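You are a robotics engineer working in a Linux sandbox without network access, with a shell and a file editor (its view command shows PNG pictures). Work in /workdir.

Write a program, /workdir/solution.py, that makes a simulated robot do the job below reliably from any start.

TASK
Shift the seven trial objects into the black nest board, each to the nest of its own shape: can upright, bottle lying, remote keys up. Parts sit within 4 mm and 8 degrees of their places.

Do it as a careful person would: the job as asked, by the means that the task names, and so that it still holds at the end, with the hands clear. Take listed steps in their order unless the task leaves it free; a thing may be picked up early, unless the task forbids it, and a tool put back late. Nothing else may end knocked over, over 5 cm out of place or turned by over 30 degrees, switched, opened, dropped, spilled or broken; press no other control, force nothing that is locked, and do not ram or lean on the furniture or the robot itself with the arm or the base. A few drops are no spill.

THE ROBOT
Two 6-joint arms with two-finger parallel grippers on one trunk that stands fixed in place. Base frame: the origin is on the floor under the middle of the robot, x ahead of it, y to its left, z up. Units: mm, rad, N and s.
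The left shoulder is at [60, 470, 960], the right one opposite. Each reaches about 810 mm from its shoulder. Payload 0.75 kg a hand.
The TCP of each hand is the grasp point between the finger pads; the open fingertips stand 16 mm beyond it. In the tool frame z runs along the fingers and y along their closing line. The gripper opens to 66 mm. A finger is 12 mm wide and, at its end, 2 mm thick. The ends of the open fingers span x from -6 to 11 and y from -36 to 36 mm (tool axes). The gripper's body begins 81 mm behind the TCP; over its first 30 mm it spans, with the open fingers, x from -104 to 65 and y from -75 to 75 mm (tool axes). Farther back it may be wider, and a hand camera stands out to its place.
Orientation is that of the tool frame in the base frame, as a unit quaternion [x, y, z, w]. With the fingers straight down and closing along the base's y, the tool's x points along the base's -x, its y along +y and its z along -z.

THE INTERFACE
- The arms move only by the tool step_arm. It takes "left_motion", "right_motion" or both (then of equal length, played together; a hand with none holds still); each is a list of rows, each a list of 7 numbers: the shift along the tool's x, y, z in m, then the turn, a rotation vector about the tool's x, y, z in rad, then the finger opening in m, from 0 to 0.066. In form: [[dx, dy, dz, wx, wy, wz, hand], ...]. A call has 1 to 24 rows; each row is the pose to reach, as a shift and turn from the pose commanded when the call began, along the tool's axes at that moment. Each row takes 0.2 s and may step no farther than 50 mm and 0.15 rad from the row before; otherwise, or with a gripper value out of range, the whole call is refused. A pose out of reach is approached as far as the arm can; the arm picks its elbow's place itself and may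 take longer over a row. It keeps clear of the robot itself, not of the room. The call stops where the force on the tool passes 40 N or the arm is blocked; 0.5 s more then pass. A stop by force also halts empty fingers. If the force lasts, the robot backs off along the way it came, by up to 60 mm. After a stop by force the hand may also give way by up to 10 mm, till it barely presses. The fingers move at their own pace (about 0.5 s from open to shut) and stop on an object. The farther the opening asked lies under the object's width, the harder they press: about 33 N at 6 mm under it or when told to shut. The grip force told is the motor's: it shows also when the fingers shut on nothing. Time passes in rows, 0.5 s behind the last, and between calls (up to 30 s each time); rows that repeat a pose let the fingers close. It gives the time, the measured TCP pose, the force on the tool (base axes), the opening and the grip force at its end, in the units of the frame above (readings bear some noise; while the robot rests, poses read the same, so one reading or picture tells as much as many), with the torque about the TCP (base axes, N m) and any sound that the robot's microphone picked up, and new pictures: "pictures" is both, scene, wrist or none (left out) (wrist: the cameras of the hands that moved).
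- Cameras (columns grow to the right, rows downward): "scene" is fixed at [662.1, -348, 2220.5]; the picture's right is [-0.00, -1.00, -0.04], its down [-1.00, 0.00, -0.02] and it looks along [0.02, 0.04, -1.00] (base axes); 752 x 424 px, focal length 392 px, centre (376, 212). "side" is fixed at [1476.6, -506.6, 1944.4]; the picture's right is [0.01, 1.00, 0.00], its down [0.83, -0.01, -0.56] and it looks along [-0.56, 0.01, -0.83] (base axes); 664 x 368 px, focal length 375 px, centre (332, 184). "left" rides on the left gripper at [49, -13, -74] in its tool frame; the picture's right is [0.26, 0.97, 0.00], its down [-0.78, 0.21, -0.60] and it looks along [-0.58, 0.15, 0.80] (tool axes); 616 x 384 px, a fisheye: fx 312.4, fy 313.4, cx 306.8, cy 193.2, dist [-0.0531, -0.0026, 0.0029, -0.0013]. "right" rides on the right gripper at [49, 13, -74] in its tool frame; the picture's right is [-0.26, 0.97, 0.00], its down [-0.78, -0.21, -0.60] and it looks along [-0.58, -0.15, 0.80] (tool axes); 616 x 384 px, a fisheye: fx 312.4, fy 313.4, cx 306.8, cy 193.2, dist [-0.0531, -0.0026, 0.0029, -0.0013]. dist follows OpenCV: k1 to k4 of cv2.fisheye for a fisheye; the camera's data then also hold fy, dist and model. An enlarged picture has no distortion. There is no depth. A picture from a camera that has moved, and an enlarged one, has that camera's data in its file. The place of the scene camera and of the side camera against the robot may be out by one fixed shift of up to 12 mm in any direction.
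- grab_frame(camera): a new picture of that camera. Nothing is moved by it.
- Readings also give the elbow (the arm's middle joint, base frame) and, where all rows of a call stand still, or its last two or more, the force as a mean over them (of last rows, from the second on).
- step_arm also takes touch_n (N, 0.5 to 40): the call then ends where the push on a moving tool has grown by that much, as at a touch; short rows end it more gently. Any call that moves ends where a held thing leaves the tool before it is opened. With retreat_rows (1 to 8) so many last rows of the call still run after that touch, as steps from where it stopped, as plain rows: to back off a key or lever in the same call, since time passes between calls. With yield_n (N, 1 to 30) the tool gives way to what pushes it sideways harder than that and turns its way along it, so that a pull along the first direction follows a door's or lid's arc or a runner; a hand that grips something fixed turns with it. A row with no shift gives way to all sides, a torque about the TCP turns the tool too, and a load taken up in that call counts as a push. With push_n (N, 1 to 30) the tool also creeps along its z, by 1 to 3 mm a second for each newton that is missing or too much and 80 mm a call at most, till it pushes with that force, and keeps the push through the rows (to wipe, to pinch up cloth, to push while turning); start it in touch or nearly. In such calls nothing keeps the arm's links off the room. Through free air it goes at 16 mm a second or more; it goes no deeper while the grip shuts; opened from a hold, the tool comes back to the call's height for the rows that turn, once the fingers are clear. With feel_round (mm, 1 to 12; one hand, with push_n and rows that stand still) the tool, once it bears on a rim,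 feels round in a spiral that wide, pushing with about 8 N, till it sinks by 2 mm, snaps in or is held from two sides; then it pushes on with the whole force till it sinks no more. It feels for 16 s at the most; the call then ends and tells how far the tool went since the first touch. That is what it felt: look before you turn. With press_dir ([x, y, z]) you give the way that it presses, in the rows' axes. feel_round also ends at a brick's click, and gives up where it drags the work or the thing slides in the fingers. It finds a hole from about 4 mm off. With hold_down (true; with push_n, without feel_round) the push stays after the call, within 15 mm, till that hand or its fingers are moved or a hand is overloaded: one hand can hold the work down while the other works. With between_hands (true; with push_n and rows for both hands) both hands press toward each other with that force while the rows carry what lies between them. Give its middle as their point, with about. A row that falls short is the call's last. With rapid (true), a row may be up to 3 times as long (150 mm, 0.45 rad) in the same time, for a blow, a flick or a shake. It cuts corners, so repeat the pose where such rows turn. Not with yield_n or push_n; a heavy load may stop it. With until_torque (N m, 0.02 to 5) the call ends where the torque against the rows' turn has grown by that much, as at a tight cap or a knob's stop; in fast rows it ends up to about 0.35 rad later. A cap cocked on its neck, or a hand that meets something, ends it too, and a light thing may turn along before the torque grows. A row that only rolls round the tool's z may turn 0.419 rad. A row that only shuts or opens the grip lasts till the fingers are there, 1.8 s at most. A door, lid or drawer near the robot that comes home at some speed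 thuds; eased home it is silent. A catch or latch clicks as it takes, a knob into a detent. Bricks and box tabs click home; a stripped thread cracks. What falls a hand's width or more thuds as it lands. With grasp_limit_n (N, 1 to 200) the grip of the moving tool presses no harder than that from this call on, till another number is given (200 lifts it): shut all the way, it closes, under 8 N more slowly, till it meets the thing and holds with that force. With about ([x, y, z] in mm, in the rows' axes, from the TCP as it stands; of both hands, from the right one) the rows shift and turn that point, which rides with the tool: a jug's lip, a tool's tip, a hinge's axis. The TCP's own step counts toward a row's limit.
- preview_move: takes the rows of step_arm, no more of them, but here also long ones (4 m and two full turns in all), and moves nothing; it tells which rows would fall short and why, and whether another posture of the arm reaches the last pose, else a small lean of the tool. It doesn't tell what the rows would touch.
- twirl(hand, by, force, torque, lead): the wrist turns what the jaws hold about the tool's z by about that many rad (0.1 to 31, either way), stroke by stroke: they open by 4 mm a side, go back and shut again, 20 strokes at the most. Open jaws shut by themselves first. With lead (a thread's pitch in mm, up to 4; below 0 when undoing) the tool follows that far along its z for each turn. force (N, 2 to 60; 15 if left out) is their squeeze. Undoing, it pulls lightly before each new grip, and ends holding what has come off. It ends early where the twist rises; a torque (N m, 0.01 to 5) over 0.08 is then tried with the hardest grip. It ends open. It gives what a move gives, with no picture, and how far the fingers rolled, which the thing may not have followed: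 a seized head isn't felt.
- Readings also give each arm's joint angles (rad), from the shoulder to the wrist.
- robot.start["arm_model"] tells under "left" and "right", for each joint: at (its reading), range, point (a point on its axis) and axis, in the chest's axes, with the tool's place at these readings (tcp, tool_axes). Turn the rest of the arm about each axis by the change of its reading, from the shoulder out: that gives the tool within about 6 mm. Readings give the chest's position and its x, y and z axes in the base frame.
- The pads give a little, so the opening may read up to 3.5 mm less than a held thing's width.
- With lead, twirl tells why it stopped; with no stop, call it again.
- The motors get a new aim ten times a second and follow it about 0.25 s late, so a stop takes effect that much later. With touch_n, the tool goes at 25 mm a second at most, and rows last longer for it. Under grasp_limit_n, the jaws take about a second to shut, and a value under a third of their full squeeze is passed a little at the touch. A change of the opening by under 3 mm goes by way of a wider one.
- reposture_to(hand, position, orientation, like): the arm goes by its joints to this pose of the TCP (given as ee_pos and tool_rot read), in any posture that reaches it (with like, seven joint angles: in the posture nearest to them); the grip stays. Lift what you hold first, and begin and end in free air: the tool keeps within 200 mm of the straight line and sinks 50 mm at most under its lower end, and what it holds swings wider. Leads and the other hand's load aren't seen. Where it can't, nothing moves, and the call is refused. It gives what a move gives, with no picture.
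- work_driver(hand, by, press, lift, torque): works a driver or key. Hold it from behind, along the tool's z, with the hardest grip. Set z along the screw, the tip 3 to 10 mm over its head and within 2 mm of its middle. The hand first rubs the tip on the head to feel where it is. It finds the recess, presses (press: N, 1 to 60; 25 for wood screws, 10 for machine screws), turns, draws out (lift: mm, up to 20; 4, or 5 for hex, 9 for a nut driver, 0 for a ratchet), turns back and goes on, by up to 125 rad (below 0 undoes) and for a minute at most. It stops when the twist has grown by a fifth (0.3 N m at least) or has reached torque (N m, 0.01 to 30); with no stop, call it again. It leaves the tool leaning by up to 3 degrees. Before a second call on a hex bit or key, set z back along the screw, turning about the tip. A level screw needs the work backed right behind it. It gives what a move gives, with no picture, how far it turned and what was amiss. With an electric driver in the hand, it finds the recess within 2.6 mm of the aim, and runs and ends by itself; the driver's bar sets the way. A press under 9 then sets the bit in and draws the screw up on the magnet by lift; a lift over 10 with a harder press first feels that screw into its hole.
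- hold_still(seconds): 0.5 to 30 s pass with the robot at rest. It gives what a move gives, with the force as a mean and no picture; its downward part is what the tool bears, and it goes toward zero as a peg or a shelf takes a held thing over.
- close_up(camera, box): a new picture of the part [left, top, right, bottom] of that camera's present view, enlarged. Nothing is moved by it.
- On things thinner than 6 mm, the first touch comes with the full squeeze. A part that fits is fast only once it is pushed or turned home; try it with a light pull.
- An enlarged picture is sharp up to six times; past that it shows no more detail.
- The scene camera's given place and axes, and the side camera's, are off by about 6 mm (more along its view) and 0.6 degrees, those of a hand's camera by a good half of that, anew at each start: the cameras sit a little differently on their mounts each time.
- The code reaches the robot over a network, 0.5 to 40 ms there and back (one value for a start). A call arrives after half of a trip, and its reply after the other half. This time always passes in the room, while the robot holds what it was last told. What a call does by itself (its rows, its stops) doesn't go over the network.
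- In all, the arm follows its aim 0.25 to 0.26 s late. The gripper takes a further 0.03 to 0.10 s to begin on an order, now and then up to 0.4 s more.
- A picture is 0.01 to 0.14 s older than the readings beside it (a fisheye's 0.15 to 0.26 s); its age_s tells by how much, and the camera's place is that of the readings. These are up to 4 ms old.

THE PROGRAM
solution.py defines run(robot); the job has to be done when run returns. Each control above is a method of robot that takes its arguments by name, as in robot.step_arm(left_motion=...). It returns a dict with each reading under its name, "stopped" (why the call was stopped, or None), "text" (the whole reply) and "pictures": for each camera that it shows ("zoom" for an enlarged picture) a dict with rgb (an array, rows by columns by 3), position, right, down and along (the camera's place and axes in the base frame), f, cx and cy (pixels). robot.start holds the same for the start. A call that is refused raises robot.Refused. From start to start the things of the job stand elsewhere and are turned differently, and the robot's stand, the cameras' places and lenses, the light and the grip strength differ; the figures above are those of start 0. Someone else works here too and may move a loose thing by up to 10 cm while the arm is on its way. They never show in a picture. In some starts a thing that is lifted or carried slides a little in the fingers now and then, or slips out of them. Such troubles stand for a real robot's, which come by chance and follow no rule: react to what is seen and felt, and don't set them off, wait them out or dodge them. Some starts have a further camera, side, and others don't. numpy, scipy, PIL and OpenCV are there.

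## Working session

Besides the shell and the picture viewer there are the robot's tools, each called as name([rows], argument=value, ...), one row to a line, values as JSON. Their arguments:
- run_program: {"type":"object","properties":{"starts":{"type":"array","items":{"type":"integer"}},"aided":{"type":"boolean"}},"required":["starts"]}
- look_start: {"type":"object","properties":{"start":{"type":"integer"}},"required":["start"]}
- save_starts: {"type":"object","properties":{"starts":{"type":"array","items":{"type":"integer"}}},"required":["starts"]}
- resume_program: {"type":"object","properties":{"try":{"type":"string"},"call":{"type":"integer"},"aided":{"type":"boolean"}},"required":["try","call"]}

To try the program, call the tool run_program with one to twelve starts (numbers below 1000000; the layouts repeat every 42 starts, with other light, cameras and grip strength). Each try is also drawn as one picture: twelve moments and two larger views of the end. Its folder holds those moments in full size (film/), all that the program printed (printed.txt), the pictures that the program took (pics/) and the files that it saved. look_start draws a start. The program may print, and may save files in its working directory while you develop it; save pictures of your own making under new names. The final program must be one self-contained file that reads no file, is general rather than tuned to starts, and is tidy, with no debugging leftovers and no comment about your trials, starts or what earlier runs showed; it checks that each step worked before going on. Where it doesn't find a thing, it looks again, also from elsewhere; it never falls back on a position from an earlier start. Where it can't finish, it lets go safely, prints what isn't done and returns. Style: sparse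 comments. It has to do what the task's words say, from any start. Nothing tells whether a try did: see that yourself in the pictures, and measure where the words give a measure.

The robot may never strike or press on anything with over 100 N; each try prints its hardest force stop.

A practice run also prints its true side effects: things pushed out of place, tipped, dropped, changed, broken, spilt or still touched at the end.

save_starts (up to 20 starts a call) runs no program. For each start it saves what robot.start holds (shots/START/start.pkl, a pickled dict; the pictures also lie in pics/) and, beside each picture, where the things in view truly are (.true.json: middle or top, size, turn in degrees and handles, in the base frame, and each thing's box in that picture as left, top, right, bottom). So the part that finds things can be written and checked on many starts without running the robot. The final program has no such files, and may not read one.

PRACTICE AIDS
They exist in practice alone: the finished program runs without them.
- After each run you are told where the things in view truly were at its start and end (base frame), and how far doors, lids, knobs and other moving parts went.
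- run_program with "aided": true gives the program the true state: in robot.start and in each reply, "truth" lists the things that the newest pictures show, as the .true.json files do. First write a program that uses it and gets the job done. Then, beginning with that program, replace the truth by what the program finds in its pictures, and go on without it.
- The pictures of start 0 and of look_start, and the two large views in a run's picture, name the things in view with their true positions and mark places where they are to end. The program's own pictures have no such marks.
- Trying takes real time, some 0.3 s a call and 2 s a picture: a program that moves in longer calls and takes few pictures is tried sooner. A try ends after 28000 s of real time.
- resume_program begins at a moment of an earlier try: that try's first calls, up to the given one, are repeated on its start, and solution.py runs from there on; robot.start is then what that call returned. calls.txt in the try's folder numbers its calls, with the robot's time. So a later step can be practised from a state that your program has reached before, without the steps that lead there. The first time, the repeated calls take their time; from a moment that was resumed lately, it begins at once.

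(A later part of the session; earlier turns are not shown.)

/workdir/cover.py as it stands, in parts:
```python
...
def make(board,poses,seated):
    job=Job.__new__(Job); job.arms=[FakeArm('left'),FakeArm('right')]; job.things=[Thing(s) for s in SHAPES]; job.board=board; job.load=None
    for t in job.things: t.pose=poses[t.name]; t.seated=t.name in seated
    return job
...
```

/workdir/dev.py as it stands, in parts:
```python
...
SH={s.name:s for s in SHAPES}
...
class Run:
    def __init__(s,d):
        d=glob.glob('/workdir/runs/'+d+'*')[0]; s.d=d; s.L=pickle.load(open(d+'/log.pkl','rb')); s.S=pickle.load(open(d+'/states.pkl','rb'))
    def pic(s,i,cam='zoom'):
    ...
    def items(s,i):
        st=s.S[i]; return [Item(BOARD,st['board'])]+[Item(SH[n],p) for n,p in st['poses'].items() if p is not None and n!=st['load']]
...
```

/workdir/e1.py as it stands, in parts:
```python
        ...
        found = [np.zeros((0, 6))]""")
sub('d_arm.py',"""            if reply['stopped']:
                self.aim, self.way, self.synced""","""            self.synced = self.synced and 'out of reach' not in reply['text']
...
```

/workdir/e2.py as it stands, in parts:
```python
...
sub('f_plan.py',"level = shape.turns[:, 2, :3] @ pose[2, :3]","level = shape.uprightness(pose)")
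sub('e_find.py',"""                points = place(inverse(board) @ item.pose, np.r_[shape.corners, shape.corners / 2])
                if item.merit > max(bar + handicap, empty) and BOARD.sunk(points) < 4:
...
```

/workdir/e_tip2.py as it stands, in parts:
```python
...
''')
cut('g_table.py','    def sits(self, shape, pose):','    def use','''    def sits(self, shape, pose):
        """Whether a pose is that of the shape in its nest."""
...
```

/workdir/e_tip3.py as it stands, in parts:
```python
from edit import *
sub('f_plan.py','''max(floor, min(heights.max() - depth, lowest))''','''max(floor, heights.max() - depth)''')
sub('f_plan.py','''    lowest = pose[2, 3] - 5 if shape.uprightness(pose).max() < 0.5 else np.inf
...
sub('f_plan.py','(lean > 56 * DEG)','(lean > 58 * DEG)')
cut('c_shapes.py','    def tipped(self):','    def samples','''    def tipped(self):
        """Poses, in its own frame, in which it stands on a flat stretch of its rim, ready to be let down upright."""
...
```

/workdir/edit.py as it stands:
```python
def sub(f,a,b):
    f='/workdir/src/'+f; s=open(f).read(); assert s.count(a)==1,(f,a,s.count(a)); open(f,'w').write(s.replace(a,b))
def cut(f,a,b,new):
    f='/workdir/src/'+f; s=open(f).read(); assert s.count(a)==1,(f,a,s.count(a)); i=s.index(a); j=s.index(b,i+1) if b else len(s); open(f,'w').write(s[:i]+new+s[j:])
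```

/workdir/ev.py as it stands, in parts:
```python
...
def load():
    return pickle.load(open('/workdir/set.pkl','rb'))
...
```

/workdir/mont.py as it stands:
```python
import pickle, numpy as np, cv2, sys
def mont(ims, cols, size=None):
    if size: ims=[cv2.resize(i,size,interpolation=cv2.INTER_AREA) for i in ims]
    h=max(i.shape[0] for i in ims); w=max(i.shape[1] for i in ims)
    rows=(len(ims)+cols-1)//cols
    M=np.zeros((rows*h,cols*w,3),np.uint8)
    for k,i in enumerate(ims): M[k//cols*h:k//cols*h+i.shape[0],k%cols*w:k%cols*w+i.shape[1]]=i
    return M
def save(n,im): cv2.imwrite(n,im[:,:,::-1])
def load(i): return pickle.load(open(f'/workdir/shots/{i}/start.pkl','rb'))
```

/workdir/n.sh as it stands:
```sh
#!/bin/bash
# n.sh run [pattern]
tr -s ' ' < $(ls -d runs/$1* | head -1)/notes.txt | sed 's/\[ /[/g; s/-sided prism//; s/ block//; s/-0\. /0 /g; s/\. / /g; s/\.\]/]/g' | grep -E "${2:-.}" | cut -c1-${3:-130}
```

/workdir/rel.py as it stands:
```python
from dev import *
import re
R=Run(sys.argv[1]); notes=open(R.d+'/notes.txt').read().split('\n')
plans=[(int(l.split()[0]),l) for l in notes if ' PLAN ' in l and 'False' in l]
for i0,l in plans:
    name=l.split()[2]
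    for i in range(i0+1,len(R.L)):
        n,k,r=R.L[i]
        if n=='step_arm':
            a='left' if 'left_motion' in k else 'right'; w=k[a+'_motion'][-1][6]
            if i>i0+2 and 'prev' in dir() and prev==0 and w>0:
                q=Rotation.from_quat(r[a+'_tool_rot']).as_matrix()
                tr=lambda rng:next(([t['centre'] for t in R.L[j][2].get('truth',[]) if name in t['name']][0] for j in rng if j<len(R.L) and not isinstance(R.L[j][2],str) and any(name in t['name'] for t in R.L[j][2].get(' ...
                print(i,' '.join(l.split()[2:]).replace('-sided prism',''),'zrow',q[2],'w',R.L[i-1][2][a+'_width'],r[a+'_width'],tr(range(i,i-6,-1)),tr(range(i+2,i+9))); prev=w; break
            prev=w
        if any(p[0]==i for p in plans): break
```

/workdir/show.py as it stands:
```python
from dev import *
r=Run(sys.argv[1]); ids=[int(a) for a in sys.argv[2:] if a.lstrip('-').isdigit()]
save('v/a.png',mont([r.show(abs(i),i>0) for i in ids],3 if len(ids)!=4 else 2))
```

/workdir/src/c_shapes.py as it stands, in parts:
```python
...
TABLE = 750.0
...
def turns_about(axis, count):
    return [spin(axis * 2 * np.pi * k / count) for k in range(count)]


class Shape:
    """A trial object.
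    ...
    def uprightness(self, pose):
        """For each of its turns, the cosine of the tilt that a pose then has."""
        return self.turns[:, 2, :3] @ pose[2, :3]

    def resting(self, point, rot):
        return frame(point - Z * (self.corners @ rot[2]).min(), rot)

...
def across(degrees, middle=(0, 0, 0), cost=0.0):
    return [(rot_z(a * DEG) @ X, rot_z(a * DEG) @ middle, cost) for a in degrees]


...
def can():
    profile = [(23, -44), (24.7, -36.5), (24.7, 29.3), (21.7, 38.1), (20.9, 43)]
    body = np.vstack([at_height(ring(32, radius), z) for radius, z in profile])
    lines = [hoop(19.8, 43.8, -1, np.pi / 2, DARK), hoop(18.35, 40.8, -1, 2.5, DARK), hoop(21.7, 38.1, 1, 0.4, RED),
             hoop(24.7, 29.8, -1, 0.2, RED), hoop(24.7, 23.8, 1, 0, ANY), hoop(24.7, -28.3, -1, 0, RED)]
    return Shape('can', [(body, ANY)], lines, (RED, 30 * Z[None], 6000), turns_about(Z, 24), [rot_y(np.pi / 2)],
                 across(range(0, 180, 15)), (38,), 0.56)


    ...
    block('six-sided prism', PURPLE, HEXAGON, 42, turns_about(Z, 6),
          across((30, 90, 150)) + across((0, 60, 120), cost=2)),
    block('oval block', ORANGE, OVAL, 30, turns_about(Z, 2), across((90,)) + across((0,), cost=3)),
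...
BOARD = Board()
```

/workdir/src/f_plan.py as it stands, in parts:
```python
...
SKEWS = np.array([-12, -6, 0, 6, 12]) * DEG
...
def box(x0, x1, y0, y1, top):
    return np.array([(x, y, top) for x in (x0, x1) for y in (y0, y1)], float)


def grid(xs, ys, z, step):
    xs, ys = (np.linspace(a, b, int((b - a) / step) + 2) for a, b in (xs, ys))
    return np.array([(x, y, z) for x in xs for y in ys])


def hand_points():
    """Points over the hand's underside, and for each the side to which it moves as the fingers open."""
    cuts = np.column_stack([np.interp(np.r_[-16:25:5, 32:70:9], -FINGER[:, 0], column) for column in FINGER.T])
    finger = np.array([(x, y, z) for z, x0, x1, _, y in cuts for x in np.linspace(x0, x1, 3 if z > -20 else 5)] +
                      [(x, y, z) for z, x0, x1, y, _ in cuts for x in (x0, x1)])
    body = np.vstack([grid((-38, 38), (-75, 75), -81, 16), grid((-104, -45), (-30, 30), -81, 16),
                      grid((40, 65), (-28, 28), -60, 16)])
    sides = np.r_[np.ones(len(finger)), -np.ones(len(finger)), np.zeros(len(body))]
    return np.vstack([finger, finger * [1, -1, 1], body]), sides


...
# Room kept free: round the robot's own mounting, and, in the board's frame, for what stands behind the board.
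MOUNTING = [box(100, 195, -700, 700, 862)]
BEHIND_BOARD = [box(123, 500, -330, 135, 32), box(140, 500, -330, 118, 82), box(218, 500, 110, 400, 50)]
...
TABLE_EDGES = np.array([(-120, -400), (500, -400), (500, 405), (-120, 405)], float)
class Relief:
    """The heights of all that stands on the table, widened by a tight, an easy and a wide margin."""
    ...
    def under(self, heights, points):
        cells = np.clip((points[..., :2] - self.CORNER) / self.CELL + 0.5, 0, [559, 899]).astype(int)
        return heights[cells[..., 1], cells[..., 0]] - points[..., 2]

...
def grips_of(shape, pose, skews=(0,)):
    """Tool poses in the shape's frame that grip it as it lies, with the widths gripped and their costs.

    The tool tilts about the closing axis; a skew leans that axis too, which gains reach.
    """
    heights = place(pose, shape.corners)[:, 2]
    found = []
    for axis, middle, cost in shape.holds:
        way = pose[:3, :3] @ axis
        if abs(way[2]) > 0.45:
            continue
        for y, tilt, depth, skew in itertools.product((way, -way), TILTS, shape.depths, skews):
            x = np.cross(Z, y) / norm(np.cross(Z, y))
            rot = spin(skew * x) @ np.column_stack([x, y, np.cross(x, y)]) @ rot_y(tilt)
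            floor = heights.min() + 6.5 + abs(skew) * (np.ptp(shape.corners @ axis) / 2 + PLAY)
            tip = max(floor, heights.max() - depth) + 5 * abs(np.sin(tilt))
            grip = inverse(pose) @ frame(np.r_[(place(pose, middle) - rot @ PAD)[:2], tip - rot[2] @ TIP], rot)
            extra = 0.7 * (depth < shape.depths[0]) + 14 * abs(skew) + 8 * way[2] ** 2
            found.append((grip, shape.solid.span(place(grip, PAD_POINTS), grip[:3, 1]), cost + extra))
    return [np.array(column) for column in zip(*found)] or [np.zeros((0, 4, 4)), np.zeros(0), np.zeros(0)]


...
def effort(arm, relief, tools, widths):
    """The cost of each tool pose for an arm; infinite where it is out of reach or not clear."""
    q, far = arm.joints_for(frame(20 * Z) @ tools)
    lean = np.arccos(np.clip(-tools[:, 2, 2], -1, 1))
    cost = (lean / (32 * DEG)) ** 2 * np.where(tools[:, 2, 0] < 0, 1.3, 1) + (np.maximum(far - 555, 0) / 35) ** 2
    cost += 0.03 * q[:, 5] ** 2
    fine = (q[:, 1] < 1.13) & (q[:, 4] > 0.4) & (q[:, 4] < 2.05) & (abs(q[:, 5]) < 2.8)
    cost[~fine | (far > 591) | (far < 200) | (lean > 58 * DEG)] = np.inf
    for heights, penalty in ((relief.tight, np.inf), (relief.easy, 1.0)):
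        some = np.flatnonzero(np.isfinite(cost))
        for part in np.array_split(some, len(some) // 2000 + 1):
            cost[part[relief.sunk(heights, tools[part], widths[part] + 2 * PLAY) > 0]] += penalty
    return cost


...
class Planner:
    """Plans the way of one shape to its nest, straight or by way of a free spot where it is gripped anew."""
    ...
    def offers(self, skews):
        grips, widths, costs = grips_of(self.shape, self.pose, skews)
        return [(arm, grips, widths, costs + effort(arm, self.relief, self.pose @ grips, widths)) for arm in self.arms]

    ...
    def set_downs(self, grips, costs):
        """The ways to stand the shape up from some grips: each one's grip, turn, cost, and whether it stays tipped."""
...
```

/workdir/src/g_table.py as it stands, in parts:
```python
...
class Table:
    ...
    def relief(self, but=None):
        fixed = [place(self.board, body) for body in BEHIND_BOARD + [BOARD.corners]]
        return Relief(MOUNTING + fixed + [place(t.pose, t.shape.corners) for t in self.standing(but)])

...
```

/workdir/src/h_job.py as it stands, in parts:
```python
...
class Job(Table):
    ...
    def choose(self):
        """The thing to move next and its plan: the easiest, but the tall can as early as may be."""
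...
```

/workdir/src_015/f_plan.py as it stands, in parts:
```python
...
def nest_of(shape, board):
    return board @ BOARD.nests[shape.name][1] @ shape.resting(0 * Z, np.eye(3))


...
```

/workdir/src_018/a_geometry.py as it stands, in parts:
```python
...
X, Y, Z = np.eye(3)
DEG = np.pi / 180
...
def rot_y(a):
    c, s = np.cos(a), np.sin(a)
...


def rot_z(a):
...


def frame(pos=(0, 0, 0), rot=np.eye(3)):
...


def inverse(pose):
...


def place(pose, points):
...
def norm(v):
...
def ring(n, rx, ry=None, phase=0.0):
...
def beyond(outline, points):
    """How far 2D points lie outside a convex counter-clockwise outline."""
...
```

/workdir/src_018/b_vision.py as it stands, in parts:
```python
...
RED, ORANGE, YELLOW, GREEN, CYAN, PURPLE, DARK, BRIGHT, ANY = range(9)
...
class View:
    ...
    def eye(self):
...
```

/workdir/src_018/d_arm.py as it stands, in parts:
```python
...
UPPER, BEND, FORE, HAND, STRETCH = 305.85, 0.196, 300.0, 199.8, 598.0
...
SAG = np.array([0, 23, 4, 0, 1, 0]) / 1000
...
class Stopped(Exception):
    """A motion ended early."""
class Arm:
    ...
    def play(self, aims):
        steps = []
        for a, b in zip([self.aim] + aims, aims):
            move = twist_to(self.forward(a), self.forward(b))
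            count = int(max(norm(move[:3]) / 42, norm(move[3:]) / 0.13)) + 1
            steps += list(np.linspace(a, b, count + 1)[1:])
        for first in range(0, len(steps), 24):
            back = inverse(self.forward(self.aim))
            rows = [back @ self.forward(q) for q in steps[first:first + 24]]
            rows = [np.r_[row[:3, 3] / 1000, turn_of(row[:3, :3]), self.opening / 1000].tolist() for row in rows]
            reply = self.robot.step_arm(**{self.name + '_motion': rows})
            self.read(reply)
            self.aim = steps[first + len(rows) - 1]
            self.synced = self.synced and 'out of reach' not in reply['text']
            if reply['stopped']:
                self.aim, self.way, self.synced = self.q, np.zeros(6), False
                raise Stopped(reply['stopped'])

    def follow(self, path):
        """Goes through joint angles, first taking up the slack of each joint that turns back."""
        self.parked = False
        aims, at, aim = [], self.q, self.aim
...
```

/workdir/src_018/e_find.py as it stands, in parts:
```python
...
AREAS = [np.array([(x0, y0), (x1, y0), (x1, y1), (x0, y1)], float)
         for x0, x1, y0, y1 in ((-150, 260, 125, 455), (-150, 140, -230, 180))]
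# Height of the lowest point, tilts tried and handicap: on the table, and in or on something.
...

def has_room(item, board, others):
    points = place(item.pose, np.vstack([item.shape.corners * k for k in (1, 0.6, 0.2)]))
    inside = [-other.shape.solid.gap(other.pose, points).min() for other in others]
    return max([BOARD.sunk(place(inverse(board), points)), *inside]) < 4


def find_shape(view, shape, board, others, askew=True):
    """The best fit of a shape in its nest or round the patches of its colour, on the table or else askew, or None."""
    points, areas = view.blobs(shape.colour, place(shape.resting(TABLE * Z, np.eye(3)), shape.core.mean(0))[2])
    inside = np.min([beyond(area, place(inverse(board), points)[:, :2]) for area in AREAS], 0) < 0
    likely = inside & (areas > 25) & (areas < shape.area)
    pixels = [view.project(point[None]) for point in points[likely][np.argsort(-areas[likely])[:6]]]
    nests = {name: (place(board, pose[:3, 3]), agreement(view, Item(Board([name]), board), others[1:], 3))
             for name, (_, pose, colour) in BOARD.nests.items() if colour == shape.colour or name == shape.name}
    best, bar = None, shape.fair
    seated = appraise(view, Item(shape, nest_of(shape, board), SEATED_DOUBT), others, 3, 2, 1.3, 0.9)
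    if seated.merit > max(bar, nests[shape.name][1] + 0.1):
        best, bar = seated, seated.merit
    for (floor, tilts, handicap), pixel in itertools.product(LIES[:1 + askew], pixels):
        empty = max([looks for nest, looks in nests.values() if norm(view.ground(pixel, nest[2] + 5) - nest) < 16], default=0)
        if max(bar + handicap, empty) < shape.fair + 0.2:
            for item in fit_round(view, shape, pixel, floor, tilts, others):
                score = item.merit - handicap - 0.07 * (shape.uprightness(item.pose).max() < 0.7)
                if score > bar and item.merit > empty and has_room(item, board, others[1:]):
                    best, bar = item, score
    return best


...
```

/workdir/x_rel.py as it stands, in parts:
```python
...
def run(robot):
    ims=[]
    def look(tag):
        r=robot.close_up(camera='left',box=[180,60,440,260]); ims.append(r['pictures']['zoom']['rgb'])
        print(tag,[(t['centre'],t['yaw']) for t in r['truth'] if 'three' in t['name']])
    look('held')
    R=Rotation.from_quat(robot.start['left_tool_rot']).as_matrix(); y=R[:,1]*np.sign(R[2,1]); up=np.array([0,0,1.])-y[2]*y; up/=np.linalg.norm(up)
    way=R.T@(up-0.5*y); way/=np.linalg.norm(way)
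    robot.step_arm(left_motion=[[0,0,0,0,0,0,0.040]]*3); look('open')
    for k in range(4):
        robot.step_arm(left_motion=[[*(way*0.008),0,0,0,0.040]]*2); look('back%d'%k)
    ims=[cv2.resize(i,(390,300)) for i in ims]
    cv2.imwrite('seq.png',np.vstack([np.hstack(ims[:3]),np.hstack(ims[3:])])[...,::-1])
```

View /workdir/start0/pics/000_side.png

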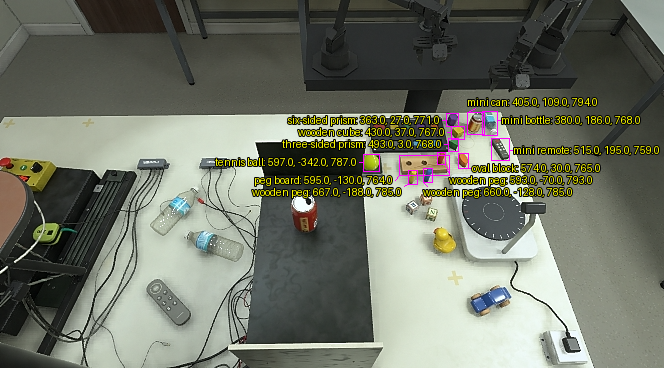

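```bash
cd /workdir && python3 - <<'E'
from dev import *
import re,collections
R=Run('025_start107')
for i in (93,100,148):
    print(i,[l for l in R.L[i][2]['text'].split('\n') if not re.match(r'(left|right)_|time|chest',l)], R.L[i][2]['stopped'])
print(list(R.L[93][2].keys()))
for d in sorted(glob.glob('runs/01[79]_*')+glob.glob('runs/020*')):
    L=pickle.load(open(d+'/log.pkl','rb')); best=(999,); odd=collections.Counter()
    for i,(n,k,r) in enumerate(L):
        if isinstance(r,str): odd[r[:30]]+=1
        elif n=='step_arm':
            a='left' if 'left_motion' in k else 'right'; q=Rotation.from_quat(r[a+'_tool_rot']).as_matrix(); w=np.array(r[a+'_ee_pos'])-200*q[:,2]
            best=min(best,(round(np.hypot(max(w[0]-195,0),max(w[2]-862,0))),i,w.round().astype(int).tolist()))
            for l in r['text'].split('\n'):
                if not re.match(r'(left|right)_|time|chest|stopped',l): odd[re.sub(r'[\d.]+','#',l)[:40]]+=1
    print(d[5:],best,dict(odd))
E
```

```text
93 ["right hand out of reach, approached as far as the arm can: row 3 (row 3: the arm would meet the robot's body; short by 6.0 mm and 0.0 rad)", "right joints allow a turn about the tool's z of: [2.618, 0.0]"] None
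100 ["right hand out of reach, approached as far as the arm can: row 2 (row 2: the arm would meet the robot's body; short by 13.0 mm and 0.017 rad)", "right joints allow a turn about the tool's z of: [0.0, -0.175]"] None
148 ["right hand out of reach, approached as far as the arm can: row 2 (row 2: the arm would meet the robot's body; short by 7.0 mm and 0.0 rad)", "right joints allow a turn about the tool's z of: [2.618, -0.698]", 'stops so far: 2, the hardest at 40 N', 'stopped in row 3 (right hand): the force on the tool passed its limit at 40 N (the readings are from after the stop); the commanded pose is now the measured one'] stopped in row 3 (right hand): the force on the tool passed its limit at 40 N (the readings are from after the stop); the commanded pose is now the measured one
['stopped', 'text', 'time', 'left_ee_pos', 'left_tool_rot', 'left_ft_force', 'left_wrist_torque', 'left_width', 'left_grasp_force', 'left_joint angles', 'left_elbow', 'right_ee_pos', 'right_tool_rot', 'right_ft_force', 'right_wrist_torque', 'right_width', 'right_grasp_force', 'right_joint angles', 'right_elbow', 'right hand out of reach, approached as far as the arm can', "right joints allow a turn about the tool's z of", 'chest position', 'chest axes', 'truth', 'pictures']
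017_start43 (119, 17, [245, 66, 970]) {'right joints allow a turn about the tool': 95, "left joints allow a turn about the tool'": 91}
017_start45 (184, 131, [342, 25, 974]) {'right joints allow a turn about the tool': 128, "left joints allow a turn about the tool'": 50}
017_start62 (131, 114, [289, -39, 953]) {'right joints allow a turn about the tool': 168, "left joints allow a turn about the tool'": 71}
017_start64 (149, 267, [308, -73, 959]) {'right joints allow a turn about the tool': 147, "left joints allow a turn about the tool'": 51}
017_start71 (176, 227, [335, -14, 968]) {'right joints allow a turn about the tool': 140, "left joints allow a turn about the tool'": 33}
017_start74 (122, 278, [266, -18, 961]) {'right joints allow a turn about the tool': 169, "left joints allow a turn about the tool'": 67}
017_start76 (83, 124, [257, 237, 917]) {'right joints allow a turn about the tool': 113, "left joints allow a turn about the tool'": 72}
017_start80 (192, 276, [363, 16, 956]) {'right joints allow a turn about the tool': 97, "left joints allow a turn about the tool'": 100}
019_start100 (164, 126, [313, -153, 976]) {'right joints allow a turn about the tool': 123, "left joints allow a turn about the tool'": 35}
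019_start101 (115, 132, [250, 224, 964]) {'right joints allow a turn about the tool': 137, "left joints allow a turn about the tool'": 61}
019_start102 (193, 125, [345, -6, 984]) {'right joints allow a turn about the tool': 124, "left joints allow a turn about the tool'": 35}
019_start103 (144, 65, [281, -47, 978]) {'right joints allow a turn about the tool': 122, "left joints allow a turn about the tool'": 36}
019_start90 (141, 65, [262, -8, 986]) {'right joints allow a turn about the tool': 123, "left joints allow a turn about the tool'": 50}
019_start92 (191, 43, [346, -49, 979]) {'right joints allow a turn about the tool': 138, "left joints allow a turn about the tool'": 36}
019_start93 (178, 40, [325, -129, 983]) {'right joints allow a turn about the tool': 136, "left joints allow a turn about the tool'": 36}
019_start94 (110, 125, [234, 166, 965]) {'right joints allow a turn about the tool': 93, "left joints allow a turn about the tool'": 55}
019_start95 (102, 174, [208, 202, 963]) {'right joints allow a turn about the tool': 75, "left joints allow a turn about the tool'": 87}
019_start96 (159, 143, [298, -2, 984]) {'right joints allow a turn about the tool': 147, "left joints allow a turn about the tool'": 34}
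019_start98 (160, 137, [315, 48, 968]) {'right joints allow a turn about the tool': 118}
019_start99 (135, 194, [282, 9, 964]) {'right joints allow a turn about the tool': 132, "left joints allow a turn about the tool'": 52}
020_start105 (62, 171, [232, 81, 912]) {'right joints allow a turn about the tool': 160, "left joints allow a turn about the tool'": 91}
020_start107 (44, 409, [185, 18, 906]) {'right joints allow a turn about the tool': 222, "left joints allow a turn about the tool'": 160, 'right hand out of reach, approached as f': 4}
020_start108 (37, 496, [204, -10, 898]) {'right joints allow a turn about the tool': 211, "left joints allow a turn about the tool'": 159, 'right hand out of reach, approached as f': 4}
020_start109 (44, 427, [158, -65, 906]) {'right joints allow a turn about the tool': 270, "left joints allow a turn about the tool'": 110, 'left hand out of reach, approached as fa': 1}
```

```bash
cd /workdir && python3 - <<'E'
from edit import *
sub('d_arm.py','''            self.synced = self.synced and 'out of reach' not in reply['text']
            if reply['stopped']:
                self.aim, self.way, self.synced = self.q, np.zeros(6), False
                raise Stopped(reply['stopped'])
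''','''            if reply['stopped']:
                self.aim, self.way, self.synced = self.q, np.zeros(6), False
                raise Stopped(reply['stopped'])
            if 'out of reach' in reply['text']:
                self.aim, self.way, self.synced = self.q - SAG, np.zeros(6), False
                return
''')
sub('f_plan.py','''    cost[~fine |''','''    wrist = tools[:, :3, 3] - HAND * tools[:, :3, 2]
    fine &= norm(np.maximum(wrist - MOUNTING.max(0), 0)[:, ::2]) > 85
    cost[~fine |''')
sub('f_plan.py','MOUNTING = [box(100, 195, -700, 700, 862)]','MOUNTING = box(100, 195, -700, 700, 862)')
sub('g_table.py','''        fixed = [place(self.board, body) for body in BEHIND_BOARD + [BOARD.corners]]
        return Relief(MOUNTING + fixed + [''','''        fixed = [MOUNTING] + [place(self.board, body) for body in BEHIND_BOARD + [BOARD.corners]]
        return Relief(fixed + [''')
E
python3 build.py x_tiptest.py
```

```text
1739 lines
```

resume_program(try="020_start107", call=361, aided=true)

```text
start 107: the program ran to its end; ended at 1389 s after 313 calls; force stops 0; side effects: none; picture: runs/026_start107/film.png
truly, at the start (base frame, mm): mini can middle [275.0, 33.0, 794.0], turned -155.0 degrees; mini bottle middle [293.0, 158.0, 768.0], turned -176.0 degrees; mini remote middle [430.0, 144.0, 759.0], turned -150.0 degrees; wooden cube middle [308.0, -34.0, 767.0], turned 0.0 degrees; three-sided prism middle [417.0, 60.0, 768.0], turned -121.0 degrees; six-sided prism middle [236.0, -43.0, 771.0], turned 62.0 degrees; oval block middle [417.0, -13.0, 765.0], turned -17.0 degrees; wooden peg middle [493.0, -120.0, 793.0], turned -90.0 degrees; peg board middle [495.0, -180.0, 764.0], turned -88.0 degrees; wooden peg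 middle [560.0, -178.0, 785.0], turned -90.0 degrees; wooden peg middle [567.0, -238.0, 785.0], turned -90.0 degrees; turntable run button middle [588.0, -55.0, 790.0], slid to -0.0 (shut 0.0, open 2.0); tennis ball middle [530.0, -403.0, 787.0], turned -71.0 degrees; letter block middle [655.0, -195.0, 767.0], turned -78.0 degrees; small grey tray middle [530.0, -403.0, 761.0], turned -71.0 degrees
truly, at the end (base frame, mm): mini can middle [287.0, -338.0, 800.0], turned 0.0 degrees; mini bottle middle [384.0, -144.0, 774.0], turned 96.0 degrees; mini remote middle [382.0, -295.0, 765.0], turned -90.0 degrees; wooden cube middle [287.0, -272.0, 773.0], turned 1.0 degrees; three-sided prism middle [381.0, -13.0, 768.0], turned -79.0 degrees; six-sided prism middle [289.0, -178.0, 787.0], turned 139.0 degrees; oval block middle [331.0, 55.0, 764.0], turned -138.0 degrees; tennis ball middle [530.0, -403.0, 787.0], turned -71.0 degrees; small grey tray middle [530.0, -403.0, 761.0], turned -71.0 degrees
truly, parts that move: turntable run button slides from 0 (shut) to 2 (open) mm: -0 at the start, -0 to -0 on the way, -0 at the end; turntable platter turns from 0 (shut) to 360 (open) degrees: 0 at the start, 0 to 0 on the way, 0 at the end
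```

```bash
cd /workdir && ./n.sh 026_start107 'PLAN|MISS|TROUBLE|found three|missing \[.+\]|Error|cpu' 100 | grep -v "dropped on"; python3 rel.py 026_start107; (OMP_NUM_THREADS=1 timeout 500 python3 cover.py lying 12 1 > v/c2.txt 2>&1 &) ; OMP_NUM_THREADS=1 timeout 500 python3 cover.py lying 12 0; cat v/c2.txt
```

```text
 9 found three 1.00 0.00 [-15 205.5 11.8] [-0.5 0.9 0 ] 0.20
 13 PLAN three left 10.43 False [6 -0]
 42 found three 1.00 0.22 [32.7 211.6 16.8] [0 0 1] 6.00
 43 PLAN three right 0.06 True [0 1.6]
 50 PLAN three right 0.08 True [-6 0.5]
 72 found three 0.85 0.00 [99.8 280.3 11.8] [-0.5 0.9 0 ] 0.20
 78 PLAN three left 10.50 False [6 -0]
104 found three 1.00 0.26 [58.1 209 17.7] [0 0 1] 6.00
105 PLAN three right 0.12 True [0 1.4]
130 found three 0.83 0.00 [147 250.4 11.8] [-0.5 0.9 0 ] 0.20
137 PLAN three left 11.67 False [12 -0]
160 PLAN three left 11.98 False [11.9 6 ]
184 found three 0.97 0.22 [72.3 210 17.8] [0 0 1] 6.00
185 PLAN three right 0.13 True [-6 1.3]
211 found three 0.88 0.00 [107.5 280.9 11.8] [-0.5 0.9 0 ] 0.20
227 PLAN three left 10.54 False [0 -0.1]
253 found three 0.87 0.10 [54.3 213.2 18 ] [0 0 1] 0.20
254 PLAN three right 0.12 True [-6 0]
278 found three 1.00 0.00 [97 261.5 11.8] [-0.5 0.9 0 ] 0.20
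283 PLAN three left 11.31 False [-6 0]
308 found three 0.90 0.10 [55 208.7 18 ] [0 0 1] 0.20
cpu 138
38 three left 10.43 False [ 6. -0.] zrow [ 0.1  -0.79 -0.6 ] w 34.8 40.9 [360.0, -22.0, 774.0] [366.0, -3.0, 768.0]
100 three left 10.50 False [ 6. -0.] zrow [ 0.12 -0.79 -0.6 ] w 34.8 41.4 [377.0, -32.0, 767.0] [384.0, -12.0, 768.0]
157 three left 11.67 False [12. -0.] zrow [ 0.22 -0.03 -0.97] w 34.8 52.1 [485.0, 33.0, 759.0] [485.0, 33.0, 759.0]
180 three left 11.98 False [11.9 6. ] zrow [ 0.19 -0.73 -0.66] w 35.2 41.5 [400.0, -31.0, 768.0] [399.0, -14.0, 768.0]
249 three left 10.54 False [ 0. -0.1] zrow [ 0.06 -0.79 -0.61] w 34.6 40.9 [382.0, -22.0, 774.0] None
304 three left 11.31 False [-6. 0.] zrow [-0.02 -0.8  -0.59] w 35.0 40.6 [376.0, -29.0, 769.0] [381.0, -13.0, 768.0]
three-sided prism tips 12 none: 0 cost [10.8 13. ] 5.1s 
six-sided prism tips 3 none: 0 cost [ 9.3 10.6] 9.2s 
oval block tips 4 none: 0 cost [10.7 12.1] 10.7s 
can tips 4 none: 0 cost [ 7.8 11.6] 1.7s 
three-sided prism tips 12 none: 0 cost [10.5 10.9] 5.7s 
six-sided prism tips 2 none: 0 cost [ 8.4 10.5] 9.8s 
oval block tips 4 none: 0 cost [ 9.8 12.4] 9.6s 
can tips 6 none: 1 cost [ 9.8 13. ] 1.5s 89:[478,89][-4,209]
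```

```bash
cd /workdir && python3 - <<'E'
from edit import *
sub('e_find.py','(-150, 260, 125, 455)','(-150, 225, 125, 455)')
sub('e_find.py','''def has_room(item, board, others):
''','''def off_limits(points, board):
    return np.min([beyond(area, place(inverse(board), points)[..., :2]) for area in AREAS], 0)


def has_room(item, board, others):
''')
sub('e_find.py','''points)), *inside]) < 4''','''points)), off_limits(item.pose[:3, 3], board), *inside]) < 4''')
sub('e_find.py','''    inside = np.min([beyond(area, place(inverse(board), points)[:, :2]) for area in AREAS], 0) < 0
    likely = inside & (areas > 25)''','''    likely = (off_limits(points, board) < 20) & (areas > 25)''')
E
python3 build.py x_topple.py
```

```text
1728 lines
```

run_program(starts=[110,111,112,114], aided=true)

```text
start 110: the program ran to its end; ended at 766 s after 339 calls; force stops 0; side effects: none; picture: runs/027_start110/film.png
truly, at the start (base frame, mm): mini can middle [243.0, 101.0, 794.0], turned -163.0 degrees; mini bottle middle [291.0, 200.0, 768.0], turned 167.0 degrees; mini remote middle [440.0, 177.0, 759.0], turned 163.0 degrees; wooden cube middle [336.0, 106.0, 767.0], turned -149.0 degrees; three-sided prism middle [259.0, 22.0, 768.0], turned -113.0 degrees; six-sided prism middle [348.0, 39.0, 771.0], turned -82.0 degrees; oval block middle [438.0, 34.0, 765.0], turned -14.0 degrees; wooden peg middle [493.0, -70.0, 793.0], turned -90.0 degrees; peg board middle [495.0, -130.0, 764.0], turned -88.0 degrees; wooden peg middle [560.0, -128.0, 785.0], turned -90.0 degrees; wooden peg middle [567.0, -188.0, 785.0], turned -90.0 degrees; tennis ball middle [499.0, -294.0, 787.0], turned -79.0 degrees; turntable run button middle [588.0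, -5.0, 790.0], slid to -0.0 (shut 0.0, open 2.0); small grey tray middle [499.0, -294.0, 761.0], turned -79.0 degrees; letter block middle [655.0, -145.0, 767.0], turned -78.0 degrees; letter block middle [690.0, -200.0, 767.0], turned -55.0 degrees
truly, at the end (base frame, mm): mini can middle [289.0, -286.0, 800.0], turned -72.0 degrees; mini bottle middle [381.0, -95.0, 774.0], turned 97.0 degrees; mini remote middle [383.0, -244.0, 765.0], turned -89.0 degrees; wooden cube middle [288.0, -223.0, 773.0], turned 90.0 degrees; three-sided prism middle [288.0, -166.0, 774.0], turned -90.0 degrees; six-sided prism middle [289.0, -110.0, 777.0], turned 150.0 degrees; oval block middle [289.0, -52.0, 771.0], turned -89.0 degrees; tennis ball middle [499.0, -294.0, 787.0], turned -79.0 degrees; small grey tray middle [499.0, -294.0, 761.0], turned -79.0 degrees
truly, parts that move: turntable run button slides from 0 (shut) to 2 (open) mm: -0 at the start, -0 to -0 on the way, -0 at the end; turntable platter turns from 0 (shut) to 360 (open) degrees: 0 at the start, 0 to 0 on the way, 0 at the end
All seven objects are in their nests.

start 111: the program ran to its end; ended at 852 s after 444 calls; force stops 0; side effects: none; picture: runs/027_start111/film.png
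truly, at the start (base frame, mm): mini can middle [385.0, -88.0, 794.0], turned -177.0 degrees; mini bottle middle [369.0, 61.0, 768.0], turned 179.0 degrees; mini remote middle [514.0, 30.0, 759.0], turned 179.0 degrees; wooden cube middle [481.0, -86.0, 767.0], turned 159.0 degrees; three-sided prism middle [339.0, -13.0, 768.0], turned -61.0 degrees; six-sided prism middle [300.0, -83.0, 771.0], turned 67.0 degrees; oval block middle [556.0, -65.0, 765.0], turned 152.0 degrees; wooden peg middle [543.0, -170.0, 793.0], turned -90.0 degrees; peg board middle [545.0, -230.0, 764.0], turned -88.0 degrees; tennis ball middle [552.0, -406.0, 787.0], turned -99.0 degrees; turntable run button middle [638.0, -105.0, 790.0], slid to -0.0 (shut 0.0, open 2.0); wooden peg middle [610.0, -228.0, 785.0], turned -90.0 degrees; wooden peg middle [617.0, -288.0, 785.0], turned -90.0 degrees; small grey tray middle [552.0, -406.0, 761.0], turned -99.0 degrees
truly, at the end (base frame, mm): mini can middle [338.0, -386.0, 800.0], turned 147.0 degrees; mini bottle middle [431.0, -194.0, 774.0], turned 97.0 degrees; mini remote middle [432.0, -345.0, 765.0], turned -89.0 degrees; wooden cube middle [339.0, -321.0, 773.0], turned 0.0 degrees; three-sided prism middle [328.0, -262.0, 774.0], turned 30.0 degrees; six-sided prism middle [337.0, -209.0, 777.0], turned 30.0 degrees; oval block middle [338.0, -151.0, 771.0], turned -89.0 degrees; tennis ball middle [552.0, -406.0, 787.0], turned -99.0 degrees; small grey tray middle [552.0, -406.0, 761.0], turned -99.0 degrees
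truly, parts that move: turntable run button slides from 0 (shut) to 2 (open) mm: -0 at the start, -0 to -0 on the way, -0 at the end; turntable platter turns from 0 (shut) to 360 (open) degrees: 0 at the start, 0 to 0 on the way, 0 at the end
All seven objects are in their nests.

start 112: the program ran to its end; ended at 646 s after 316 calls; force stops 0; side effects: none; picture: runs/027_start112/film.png
truly, at the start (base frame, mm): mini can middle [384.0, 16.0, 794.0], turned -118.0 degrees; mini bottle middle [403.0, 152.0, 768.0], turned 169.0 degrees; mini remote middle [551.0, 120.0, 759.0], turned 87.0 degrees; wooden cube middle [517.0, -12.0, 767.0], turned 68.0 degrees; three-sided prism middle [456.0, 43.0, 768.0], turned -84.0 degrees; six-sided prism middle [454.0, -39.0, 771.0], turned 177.0 degrees; oval block middle [495.0, 152.0, 765.0], turned -11.0 degrees; wooden peg middle [593.0, -120.0, 793.0], turned -90.0 degrees; turntable run button middle [688.0, -55.0, 790.0], slid to -0.0 (shut 0.0, open 2.0); peg board middle [595.0, -180.0, 764.0], turned -88.0 degrees
truly, at the end (base frame, mm): mini can middle [422.0, 49.0, 775.0], turned 15.0 degrees; mini bottle middle [482.0, -146.0, 774.0], turned 96.0 degrees; mini remote middle [482.0, -295.0, 765.0], turned -91.0 degrees; wooden cube middle [388.0, -273.0, 773.0], turned -180.0 degrees; three-sided prism middle [468.0, 47.0, 768.0], turned -75.0 degrees; six-sided prism middle [389.0, -160.0, 777.0], turned -150.0 degrees; oval block middle [388.0, -103.0, 771.0], turned -90.0 degrees
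truly, parts that move: turntable run button slides from 0 (shut) to 2 (open) mm: -0 at the start, -0 to -0 on the way, -0 at the end; turntable platter turns from 0 (shut) to 360 (open) degrees: 0 at the start, 0 to 0 on the way, 0 at the end
Not in their nests: three-sided prism, can

start 114: the program ran to its end; ended at 618 s after 317 calls; force stops 0; side effects: none; picture: runs/027_start114/film.png
truly, at the start (base frame, mm): mini can middle [329.0, -56.0, 794.0], turned 124.0 degrees; mini bottle middle [409.0, 36.0, 768.0], turned -164.0 degrees; mini remote middle [558.0, 11.0, 759.0], turned 56.0 degrees; wooden cube middle [483.0, -99.0, 767.0], turned 66.0 degrees; three-sided prism middle [406.0, -75.0, 768.0], turned -58.0 degrees; six-sided prism middle [415.0, -144.0, 771.0], turned -165.0 degrees; oval block middle [564.0, -116.0, 765.0], turned 86.0 degrees; wooden peg middle [593.0, -220.0, 793.0], turned -90.0 degrees; peg board middle [595.0, -280.0, 764.0], turned -88.0 degrees; tennis ball middle [587.0, -509.0, 787.0], turned -86.0 degrees; wooden peg middle [660.0, -278.0, 785.0], turned -90.0 degrees; wooden peg middle [667.0, -338.0, 785.0], turned -90.0 degrees; small grey tray middle [587.0, -509.0, 761.0], turned -86.0 degrees; turntable run button middle [688.0, -155.0, 790.0], slid to -0.0 (shut 0.0, open 2.0)
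truly, at the end (base frame, mm): mini can middle [389.0, -437.0, 800.0], turned 87.0 degrees; mini bottle middle [482.0, -246.0, 774.0], turned 96.0 degrees; mini remote middle [482.0, -395.0, 765.0], turned -89.0 degrees; wooden cube middle [388.0, -371.0, 773.0], turned -90.0 degrees; three-sided prism middle [378.0, -320.0, 774.0], turned 150.0 degrees; six-sided prism middle [387.0, -261.0, 777.0], turned -150.0 degrees; oval block middle [387.0, -203.0, 771.0], turned 90.0 degrees; tennis ball middle [587.0, -509.0, 787.0], turned -86.0 degrees; small grey tray middle [587.0, -509.0, 761.0], turned -86.0 degrees
truly, parts that move: turntable run button slides from 0 (shut) to 2 (open) mm: -0 at the start, -0 to -0 on the way, -0 at the end; turntable platter turns from 0 (shut) to 360 (open) degrees: 0 at the start, 0 to 0 on the way, 0 at the end
All seven objects are in their nests.
```

```bash
cd /workdir && for s in 110 111 112 114; do echo == $s; ./n.sh 027_start$s 'PLAN.* (1?[6-9]|1[0-9])\.|MISS|TROUBLE|missing \[.+\]|Error|cpu' 100 | grep -v "dropped on"; done; python3 - <<'E'
from cover import *
R=Run('027_start112'); st=R.S[max(R.S)]; P=st['poses']; job=make(st['board'],P,set(P)-{'can','three-sided prism'})
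for t in job.things:
    if not t.seated:
        pl=Planner(t.shape,t.pose,job.arms,job.board,job.relief(t)); o=pl.offers(SKEWS)
        print(t.name,place(inverse(job.board),t.pose[:3,3]),t.pose[:3,2],[(a.name,np.isfinite(c).sum(),len(pl.set_downs(g,c)[0])) for a,g,w,c in o],pl.best(o).cost)
E
```

```text
== 110
143 TROUBLE the fingers do not get round the bottle
154 TROUBLE the fingers do not get round the bottle
165 TROUBLE the fingers do not get round the bottle
251 PLAN six right 8.53 True [-48 -0.2]
262 TROUBLE the six is not gripped well
266 PLAN six right 7.96 True [-48 -0]
275 TROUBLE stopped in row 3 (right hand): the held thing left the tool; the commanded pose is now t
279 PLAN six left 10.17 True [-46.6 12 ]
283 PLAN six left 10.17 True [-46.6 11.9]
308 PLAN oval left 9.84 True [42 -0.1]
cpu 280
== 111
268 TROUBLE stopped in row 7 (right hand): the held thing left the tool; the commanded pose is now t
298 PLAN six right 8.52 True [-48 -0.1]
310 TROUBLE the six is not gripped well
314 PLAN oval left 8.58 True [-47.7 5.9]
340 PLAN six right 8.81 True [41.7 -5.7]
360 MISS
375 PLAN three right 10.89 False [0 0.6]
423 MISS
cpu 236
== 112
 93 TROUBLE the bottle is not where it was
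199 PLAN remote left 6.55 False [-12 -0]
211 TROUBLE the remote has slipped out
212 TROUBLE stopped in row 1 (left hand): the held thing left the tool; the commanded pose is now th
215 PLAN remote left 6.42 False [-12 -0]
cpu 199
== 114
205 PLAN oval right 8.36 True [-47.7 -5.9]
231 PLAN six right 10.05 True [-47.6 6 ]
242 TROUBLE stopped in row 6 (right hand): the held thing left the tool; the commanded pose is now t
246 PLAN six right 10.25 True [-47.7 6 ]
257 TROUBLE the six is not gripped well
261 PLAN six right 10.84 False [6 -0.2]
cpu 158
three-sided prism [ 30.75 265.89  17.9 ] [-0. -0.  1.] [('left', np.int64(0), 0), ('right', np.int64(0), 0)] inf
can [ -9.94 269.31  24.61] [ 0.27 -0.96  0.  ] [('left', np.int64(0), 0), ('right', np.int64(0), 0)] inf
```

```bash
cd /workdir && ./n.sh 027_start110 'PLAN|TROUBLE|found|grasp|SABO' 110 | awk '($1>=120 && $1<=185)'; python3 - <<'E'
from dev import *
R=Run('027_start110')
for i in range(139,145):
    n,k,r=R.L[i]
    if n=='step_arm':
        a='left' if 'left_motion' in k else 'right'; q=Rotation.from_quat(r[a+'_tool_rot']).as_matrix(); p=np.array(r[a+'_ee_pos'])
        print(i,p,'wrist',(p-200*q[:,2]).round(),q[:,0],np.array(r[a+'_ft_force']),r[a+'_width'],[l[:120] for l in r['text'].split('\n') if 'reach' in l])
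    else: print(i,n)
E
python3 show.py 027_start110 141 152
```

```text
134 PLAN bottle left 3.12 True [-30 0.1]
143 grasp [-1.1 0 7.9 0.1 -0.1 0 ]
143 TROUBLE the fingers do not get round the bottle
147 PLAN bottle left 2.45 True [-30 0.2]
154 grasp [-1 -0.2 16.2 0.1 0.1 -0.5]
154 TROUBLE the fingers do not get round the bottle
158 PLAN bottle left 2.64 True [-30 0.2]
165 grasp [-0.5 0.2 15.5 0 0.3 -0.2]
165 TROUBLE the fingers do not get round the bottle
169 found six 0.97 0.00 [-27.7 210 17.3] [0 1 -0] 0.20
169 found oval 1.00 0.00 [69.2 226.2 13.9] [-0.1 1 0 ] 0.20
169 found remote 0.99 0.00 [107.7 347.8 9.5] [0 0 1] 0.20
169 found bottle 0.91 0.00 [-40.9 371.3 17.7] [0 0 1] 0.20
171 found three 1.00 0.00 [-49.9 4.2 24 ] [0 0 1] 0.70
173 found cube 0.98 0.00 [-44.5 -53.3 22.8] [0 0 1] 0.70
173 found can 0.73 0.00 [-43.4 -116.2 49.9] [0 0 1] 0.70
173 PLAN bottle left 3.19 True [-24 0]
184 grasp [1.4 -0.6 -0.3 -0.3 0.1 0.1]
139 close_up
140 [269.2 183.3 808. ] wrist [173. 216. 980.] [-0.82  0.27 -0.51] [-1.1  1.1  2.5] 57.0 []
141 close_up
142 [269.4 184.5 797.9] wrist [173. 216. 971.] [-0.82  0.26 -0.5 ] [-2.5  0.9  4. ] 57.0 []
143 [269.5 184.6 797.8] wrist [174. 216. 971.] [-0.82  0.26 -0.5 ] [-2.2  1.5  3.9] 57.0 ["left hand out of reach, approached as far as the arm can: row 1 (row 1: the arm would meet the robot's body; short by 9."]
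144 [277.7 189.3 930.1] wrist [ 177.  216. 1101.] [-0.81  0.25 -0.52] [ 2.4 -1.3 -6.3] 57.0 []
```

```bash
cd /workdir && python3 - <<'E'
from dev import *
from f_plan import grid
cam=np.vstack([grid((40,65),(-28,28),z,8) for z in np.arange(-60,-112,-4)])
body=np.vstack([grid((-38,38),(-75,75),z,8) for z in (-81,-96,-111)]); mot=np.vstack([grid((-104,-45),(-30,30),z,8) for z in (-81,-96,-111)])
def sd(p):
    d=p[:,::2]-[195,862]; return (norm(np.maximum(d,0))+np.minimum(d.max(1),0)).min()
rows=[]
for d in sorted(glob.glob('runs/01[2-9]_*')+glob.glob('runs/02[07]*')):
    try: L=pickle.load(open(d+'/log.pkl','rb'))
    except Exception: continue
    best={}
    for i,(n,k,r) in enumerate(L):
        if n=='step_arm' and not isinstance(r,str):
            a='left' if 'left_motion' in k else 'right'; T=frame(r[a+'_ee_pos'],Rotation.from_quat(r[a+'_tool_rot']).as_matrix())
            if T[0,3]>380: continue
            c=[round(sd(place(T,p))) for p in (cam,body,mot,np.array([[0,0,-200.]]))]; b="robot's body" in r['text']
            if b not in best or min(c[:3])<min(best[b][0][:3]): best[b]=(c,i,a[0],T[:3,3].round().astype(int).tolist())
    for b,v in best.items():
        if b or min(v[0][:3])<12: print(d[5:],'BLOCK' if b else 'ok',*v)
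E
```

```text
015_start42 ok [134, 57, 2, 111] 130 l [344, 180, 790]
015_start55 ok [-6, 7, 76, 68] 223 r [316, -162, 809]
017_start43 ok [105, 17, 6, 137] 256 r [314, 99, 788]
017_start62 ok [149, 65, 7, 141] 218 l [338, 30, 787]
017_start74 ok [144, 61, 2, 133] 272 l [336, -19, 788]
018_start52 ok [-5, 15, 101, 103] 249 r [308, -45, 863]
019_start101 ok [8, 35, 118, 132] 114 r [290, -57, 794]
019_start90 ok [74, 6, 30, 143] 143 r [288, 35, 779]
019_start94 ok [8, 16, 109, 110] 125 l [310, 192, 782]
019_start95 ok [-14, 0, 89, 102] 174 l [285, 204, 779]
020_start105 ok [3, 9, 103, 107] 186 l [305, 200, 781]
020_start107 ok [55, -12, -32, 78] 463 r [315, 7, 809]
020_start107 BLOCK [55, -12, -32, 78] 462 r [314, 7, 808]
020_start108 ok [98, 27, -12, 77] 399 r [337, -29, 804]
020_start108 BLOCK [96, 26, -14, 77] 393 r [335, -17, 812]
020_start109 ok [0, -30, 24, 77] 479 r [294, -15, 811]
020_start109 BLOCK [10, -30, -11, 56] 428 l [302, -48, 795]
027_start110 ok [-26, -13, 69, 109] 142 l [269, 184, 798]
027_start110 BLOCK [-26, -13, 70, 109] 143 l [270, 185, 798]
```

```bash
cd /workdir && python3 - <<'E'
from edit import *
sub('f_plan.py','''                      grid((40, 65), (-28, 28), -60, 16)])''','''                      grid((40, 65), (-28, 28), -60, 16), box(-104, 65, -30, 30, -111), box(-38, 38, -75, 75, -111),
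                      box(52, 65, -28, 28, -86)])''')
sub('f_plan.py','''        if abs(way[2]) > 0.45:
''','''        if abs(way[2]) > 0.45 or abs(pose[2, :3] @ middle) > 18:
''')
sub('c_shapes.py','''    return Shape('can', [(body, ANY)], lines, (RED, 30 * Z[None], 6000), turns_about(Z, 24), [rot_y(np.pi / 2)],
                 across(range(0, 180, 15)), (38,), 0.56)''','''    holds = [hold for z, cost in ((0, 0), (21, 1), (-26, 2)) for hold in across(range(0, 180, 15), z * Z, cost)]
    return Shape('can', [(body, ANY)], lines, (RED, 30 * Z[None], 6000), turns_about(Z, 24), [rot_y(np.pi / 2)],
                 holds, (38, 30), 0.56)''')
sub('c_shapes.py','across((0, 60, 120), cost=2)','across((0, 60, 120), cost=6)')
E
cat > cover2.py <<'E'
from cover import *
def play(job):
    out=[]
    for _ in range(14):
        th,plan=job.choose()
        if th is None: break
        out.append((th.name,plan.cost,plan.to_nest)); th.seated=plan.to_nest
        th.pose=plan.goal if th.shape.uprightness(plan.goal).max()>0.99 else th.shape.resting(plan.goal[:3,3]*[1,1,0]+TABLE*Z,np.eye(3))
    return out,[t.name for t in job.things if not t.seated]
if sys.argv[1]=='all':
    for k in sorted(L)[int(sys.argv[2])::2]:
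        board,P=L[k]; out,left=play(make(board,dict(P),set()))
        print('%d:%d/%.1f%s'%(k,len(out),max(o[1] for o in out),left or ''),end=' ',flush=True)
else:
    rng=np.random.default_rng(int(sys.argv[2])); sh=SH['can']; n=0
    while n<int(sys.argv[3]):
        k=rng.choice(list(L)); board,P=L[k]; P=dict(P); job=make(board,P,set()); can=job.things[-1]; relief=job.relief(can)
        p=P['can'][:3,3]+rng.uniform(0,0.5)*(nest_of(sh,board)-P['can'])[:3,3]+rng.normal(0,25,3); a=rng.uniform(0,6.3); rot=rot_z(a)@sh.rests[-1]
        body=np.array([(x,y,z) for z in np.arange(-43,44,4) for x,y in ring(24,23.5)])
        def hit(q): pts=place(sh.resting(np.r_[q[:2],TABLE],rot),body); return relief.under(relief.tight,pts).max()>0
        if hit(p): continue
        for _ in range(100):
            if hit(p+rot_z(a)@Y): break
            p=p+rot_z(a)@Y
        else: continue
        if beyond(TABLE_EDGES,place(inverse(board),p)[None,:2])[0]>-10: continue
        can.pose=sh.resting(np.r_[p[:2],TABLE],rot); n+=1; q=place(inverse(board),p)[:2].round().astype(int).tolist()
        out,left=play(job); print('%.0f'%max(o[1] for o in out) if not left else (int(k),q,round(a/DEG),left),end=' ',flush=True)
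E
(OMP_NUM_THREADS=1 timeout 570 python3 cover2.py all 1 > v/c2.txt 2>&1 &) ; OMP_NUM_THREADS=1 timeout 570 python3 cover2.py all 0; sleep 5; cat v/c2.txt
```

```text
0:9/6.5 2:9/3.8 4:10/10.0 6:10/4.3 8:9/4.5 10:9/3.6 12:9/3.8 14:7/4.0 16:9/4.7 18:9/6.4 20:10/4.4 22:10/4.7 24:10/5.2 26:9/3.6 29:9/7.6 31:9/3.6 33:9/3.7 35:10/5.4 37:8/4.4 39:10/4.3 41:11/4.3 1:8/4.5 3:10/4.7 5:8/4.8['oval block'] 7:11/4.7 9:9/6.8 11:9/3.6 13:8/4.5 15:10/4.2 17:8/3.6 19:9/4.3 21:9/3.7 23:9/3.6 25:9/3.9 27:8/5.0 30:7/4.0 32:10/6.6 34:9/6.0 36:9/6.1 38:10/6.1 40:8/3.5 
```

```bash
cd /workdir && (OMP_NUM_THREADS=1 timeout 560 python3 cover2.py roll 1 30 > v/c2.txt 2>&1 &) ; OMP_NUM_THREADS=1 timeout 560 python3 cover2.py roll 0 30; sleep 5; cat v/c2.txt
```

```text
8 (1, [-49, 331], 4, ['bottle', 'can']) 11 5 5 6 5 10 13 7 5 18 6 8 8 8 9 8 6 (5, [-86, 215], 192, ['oval block']) 8 10 (34, [-60, 315], 357, ['bottle', 'can']) 8 8 5 17 15 8 5 5 9 (10, [-89, 195], 167, ['can']) 10 10 7 10 8 5 (5, [-24, 254], 273, ['oval block']) 10 5 10 12 12 8 6 11 5 8 10 18 6 8 8 
```

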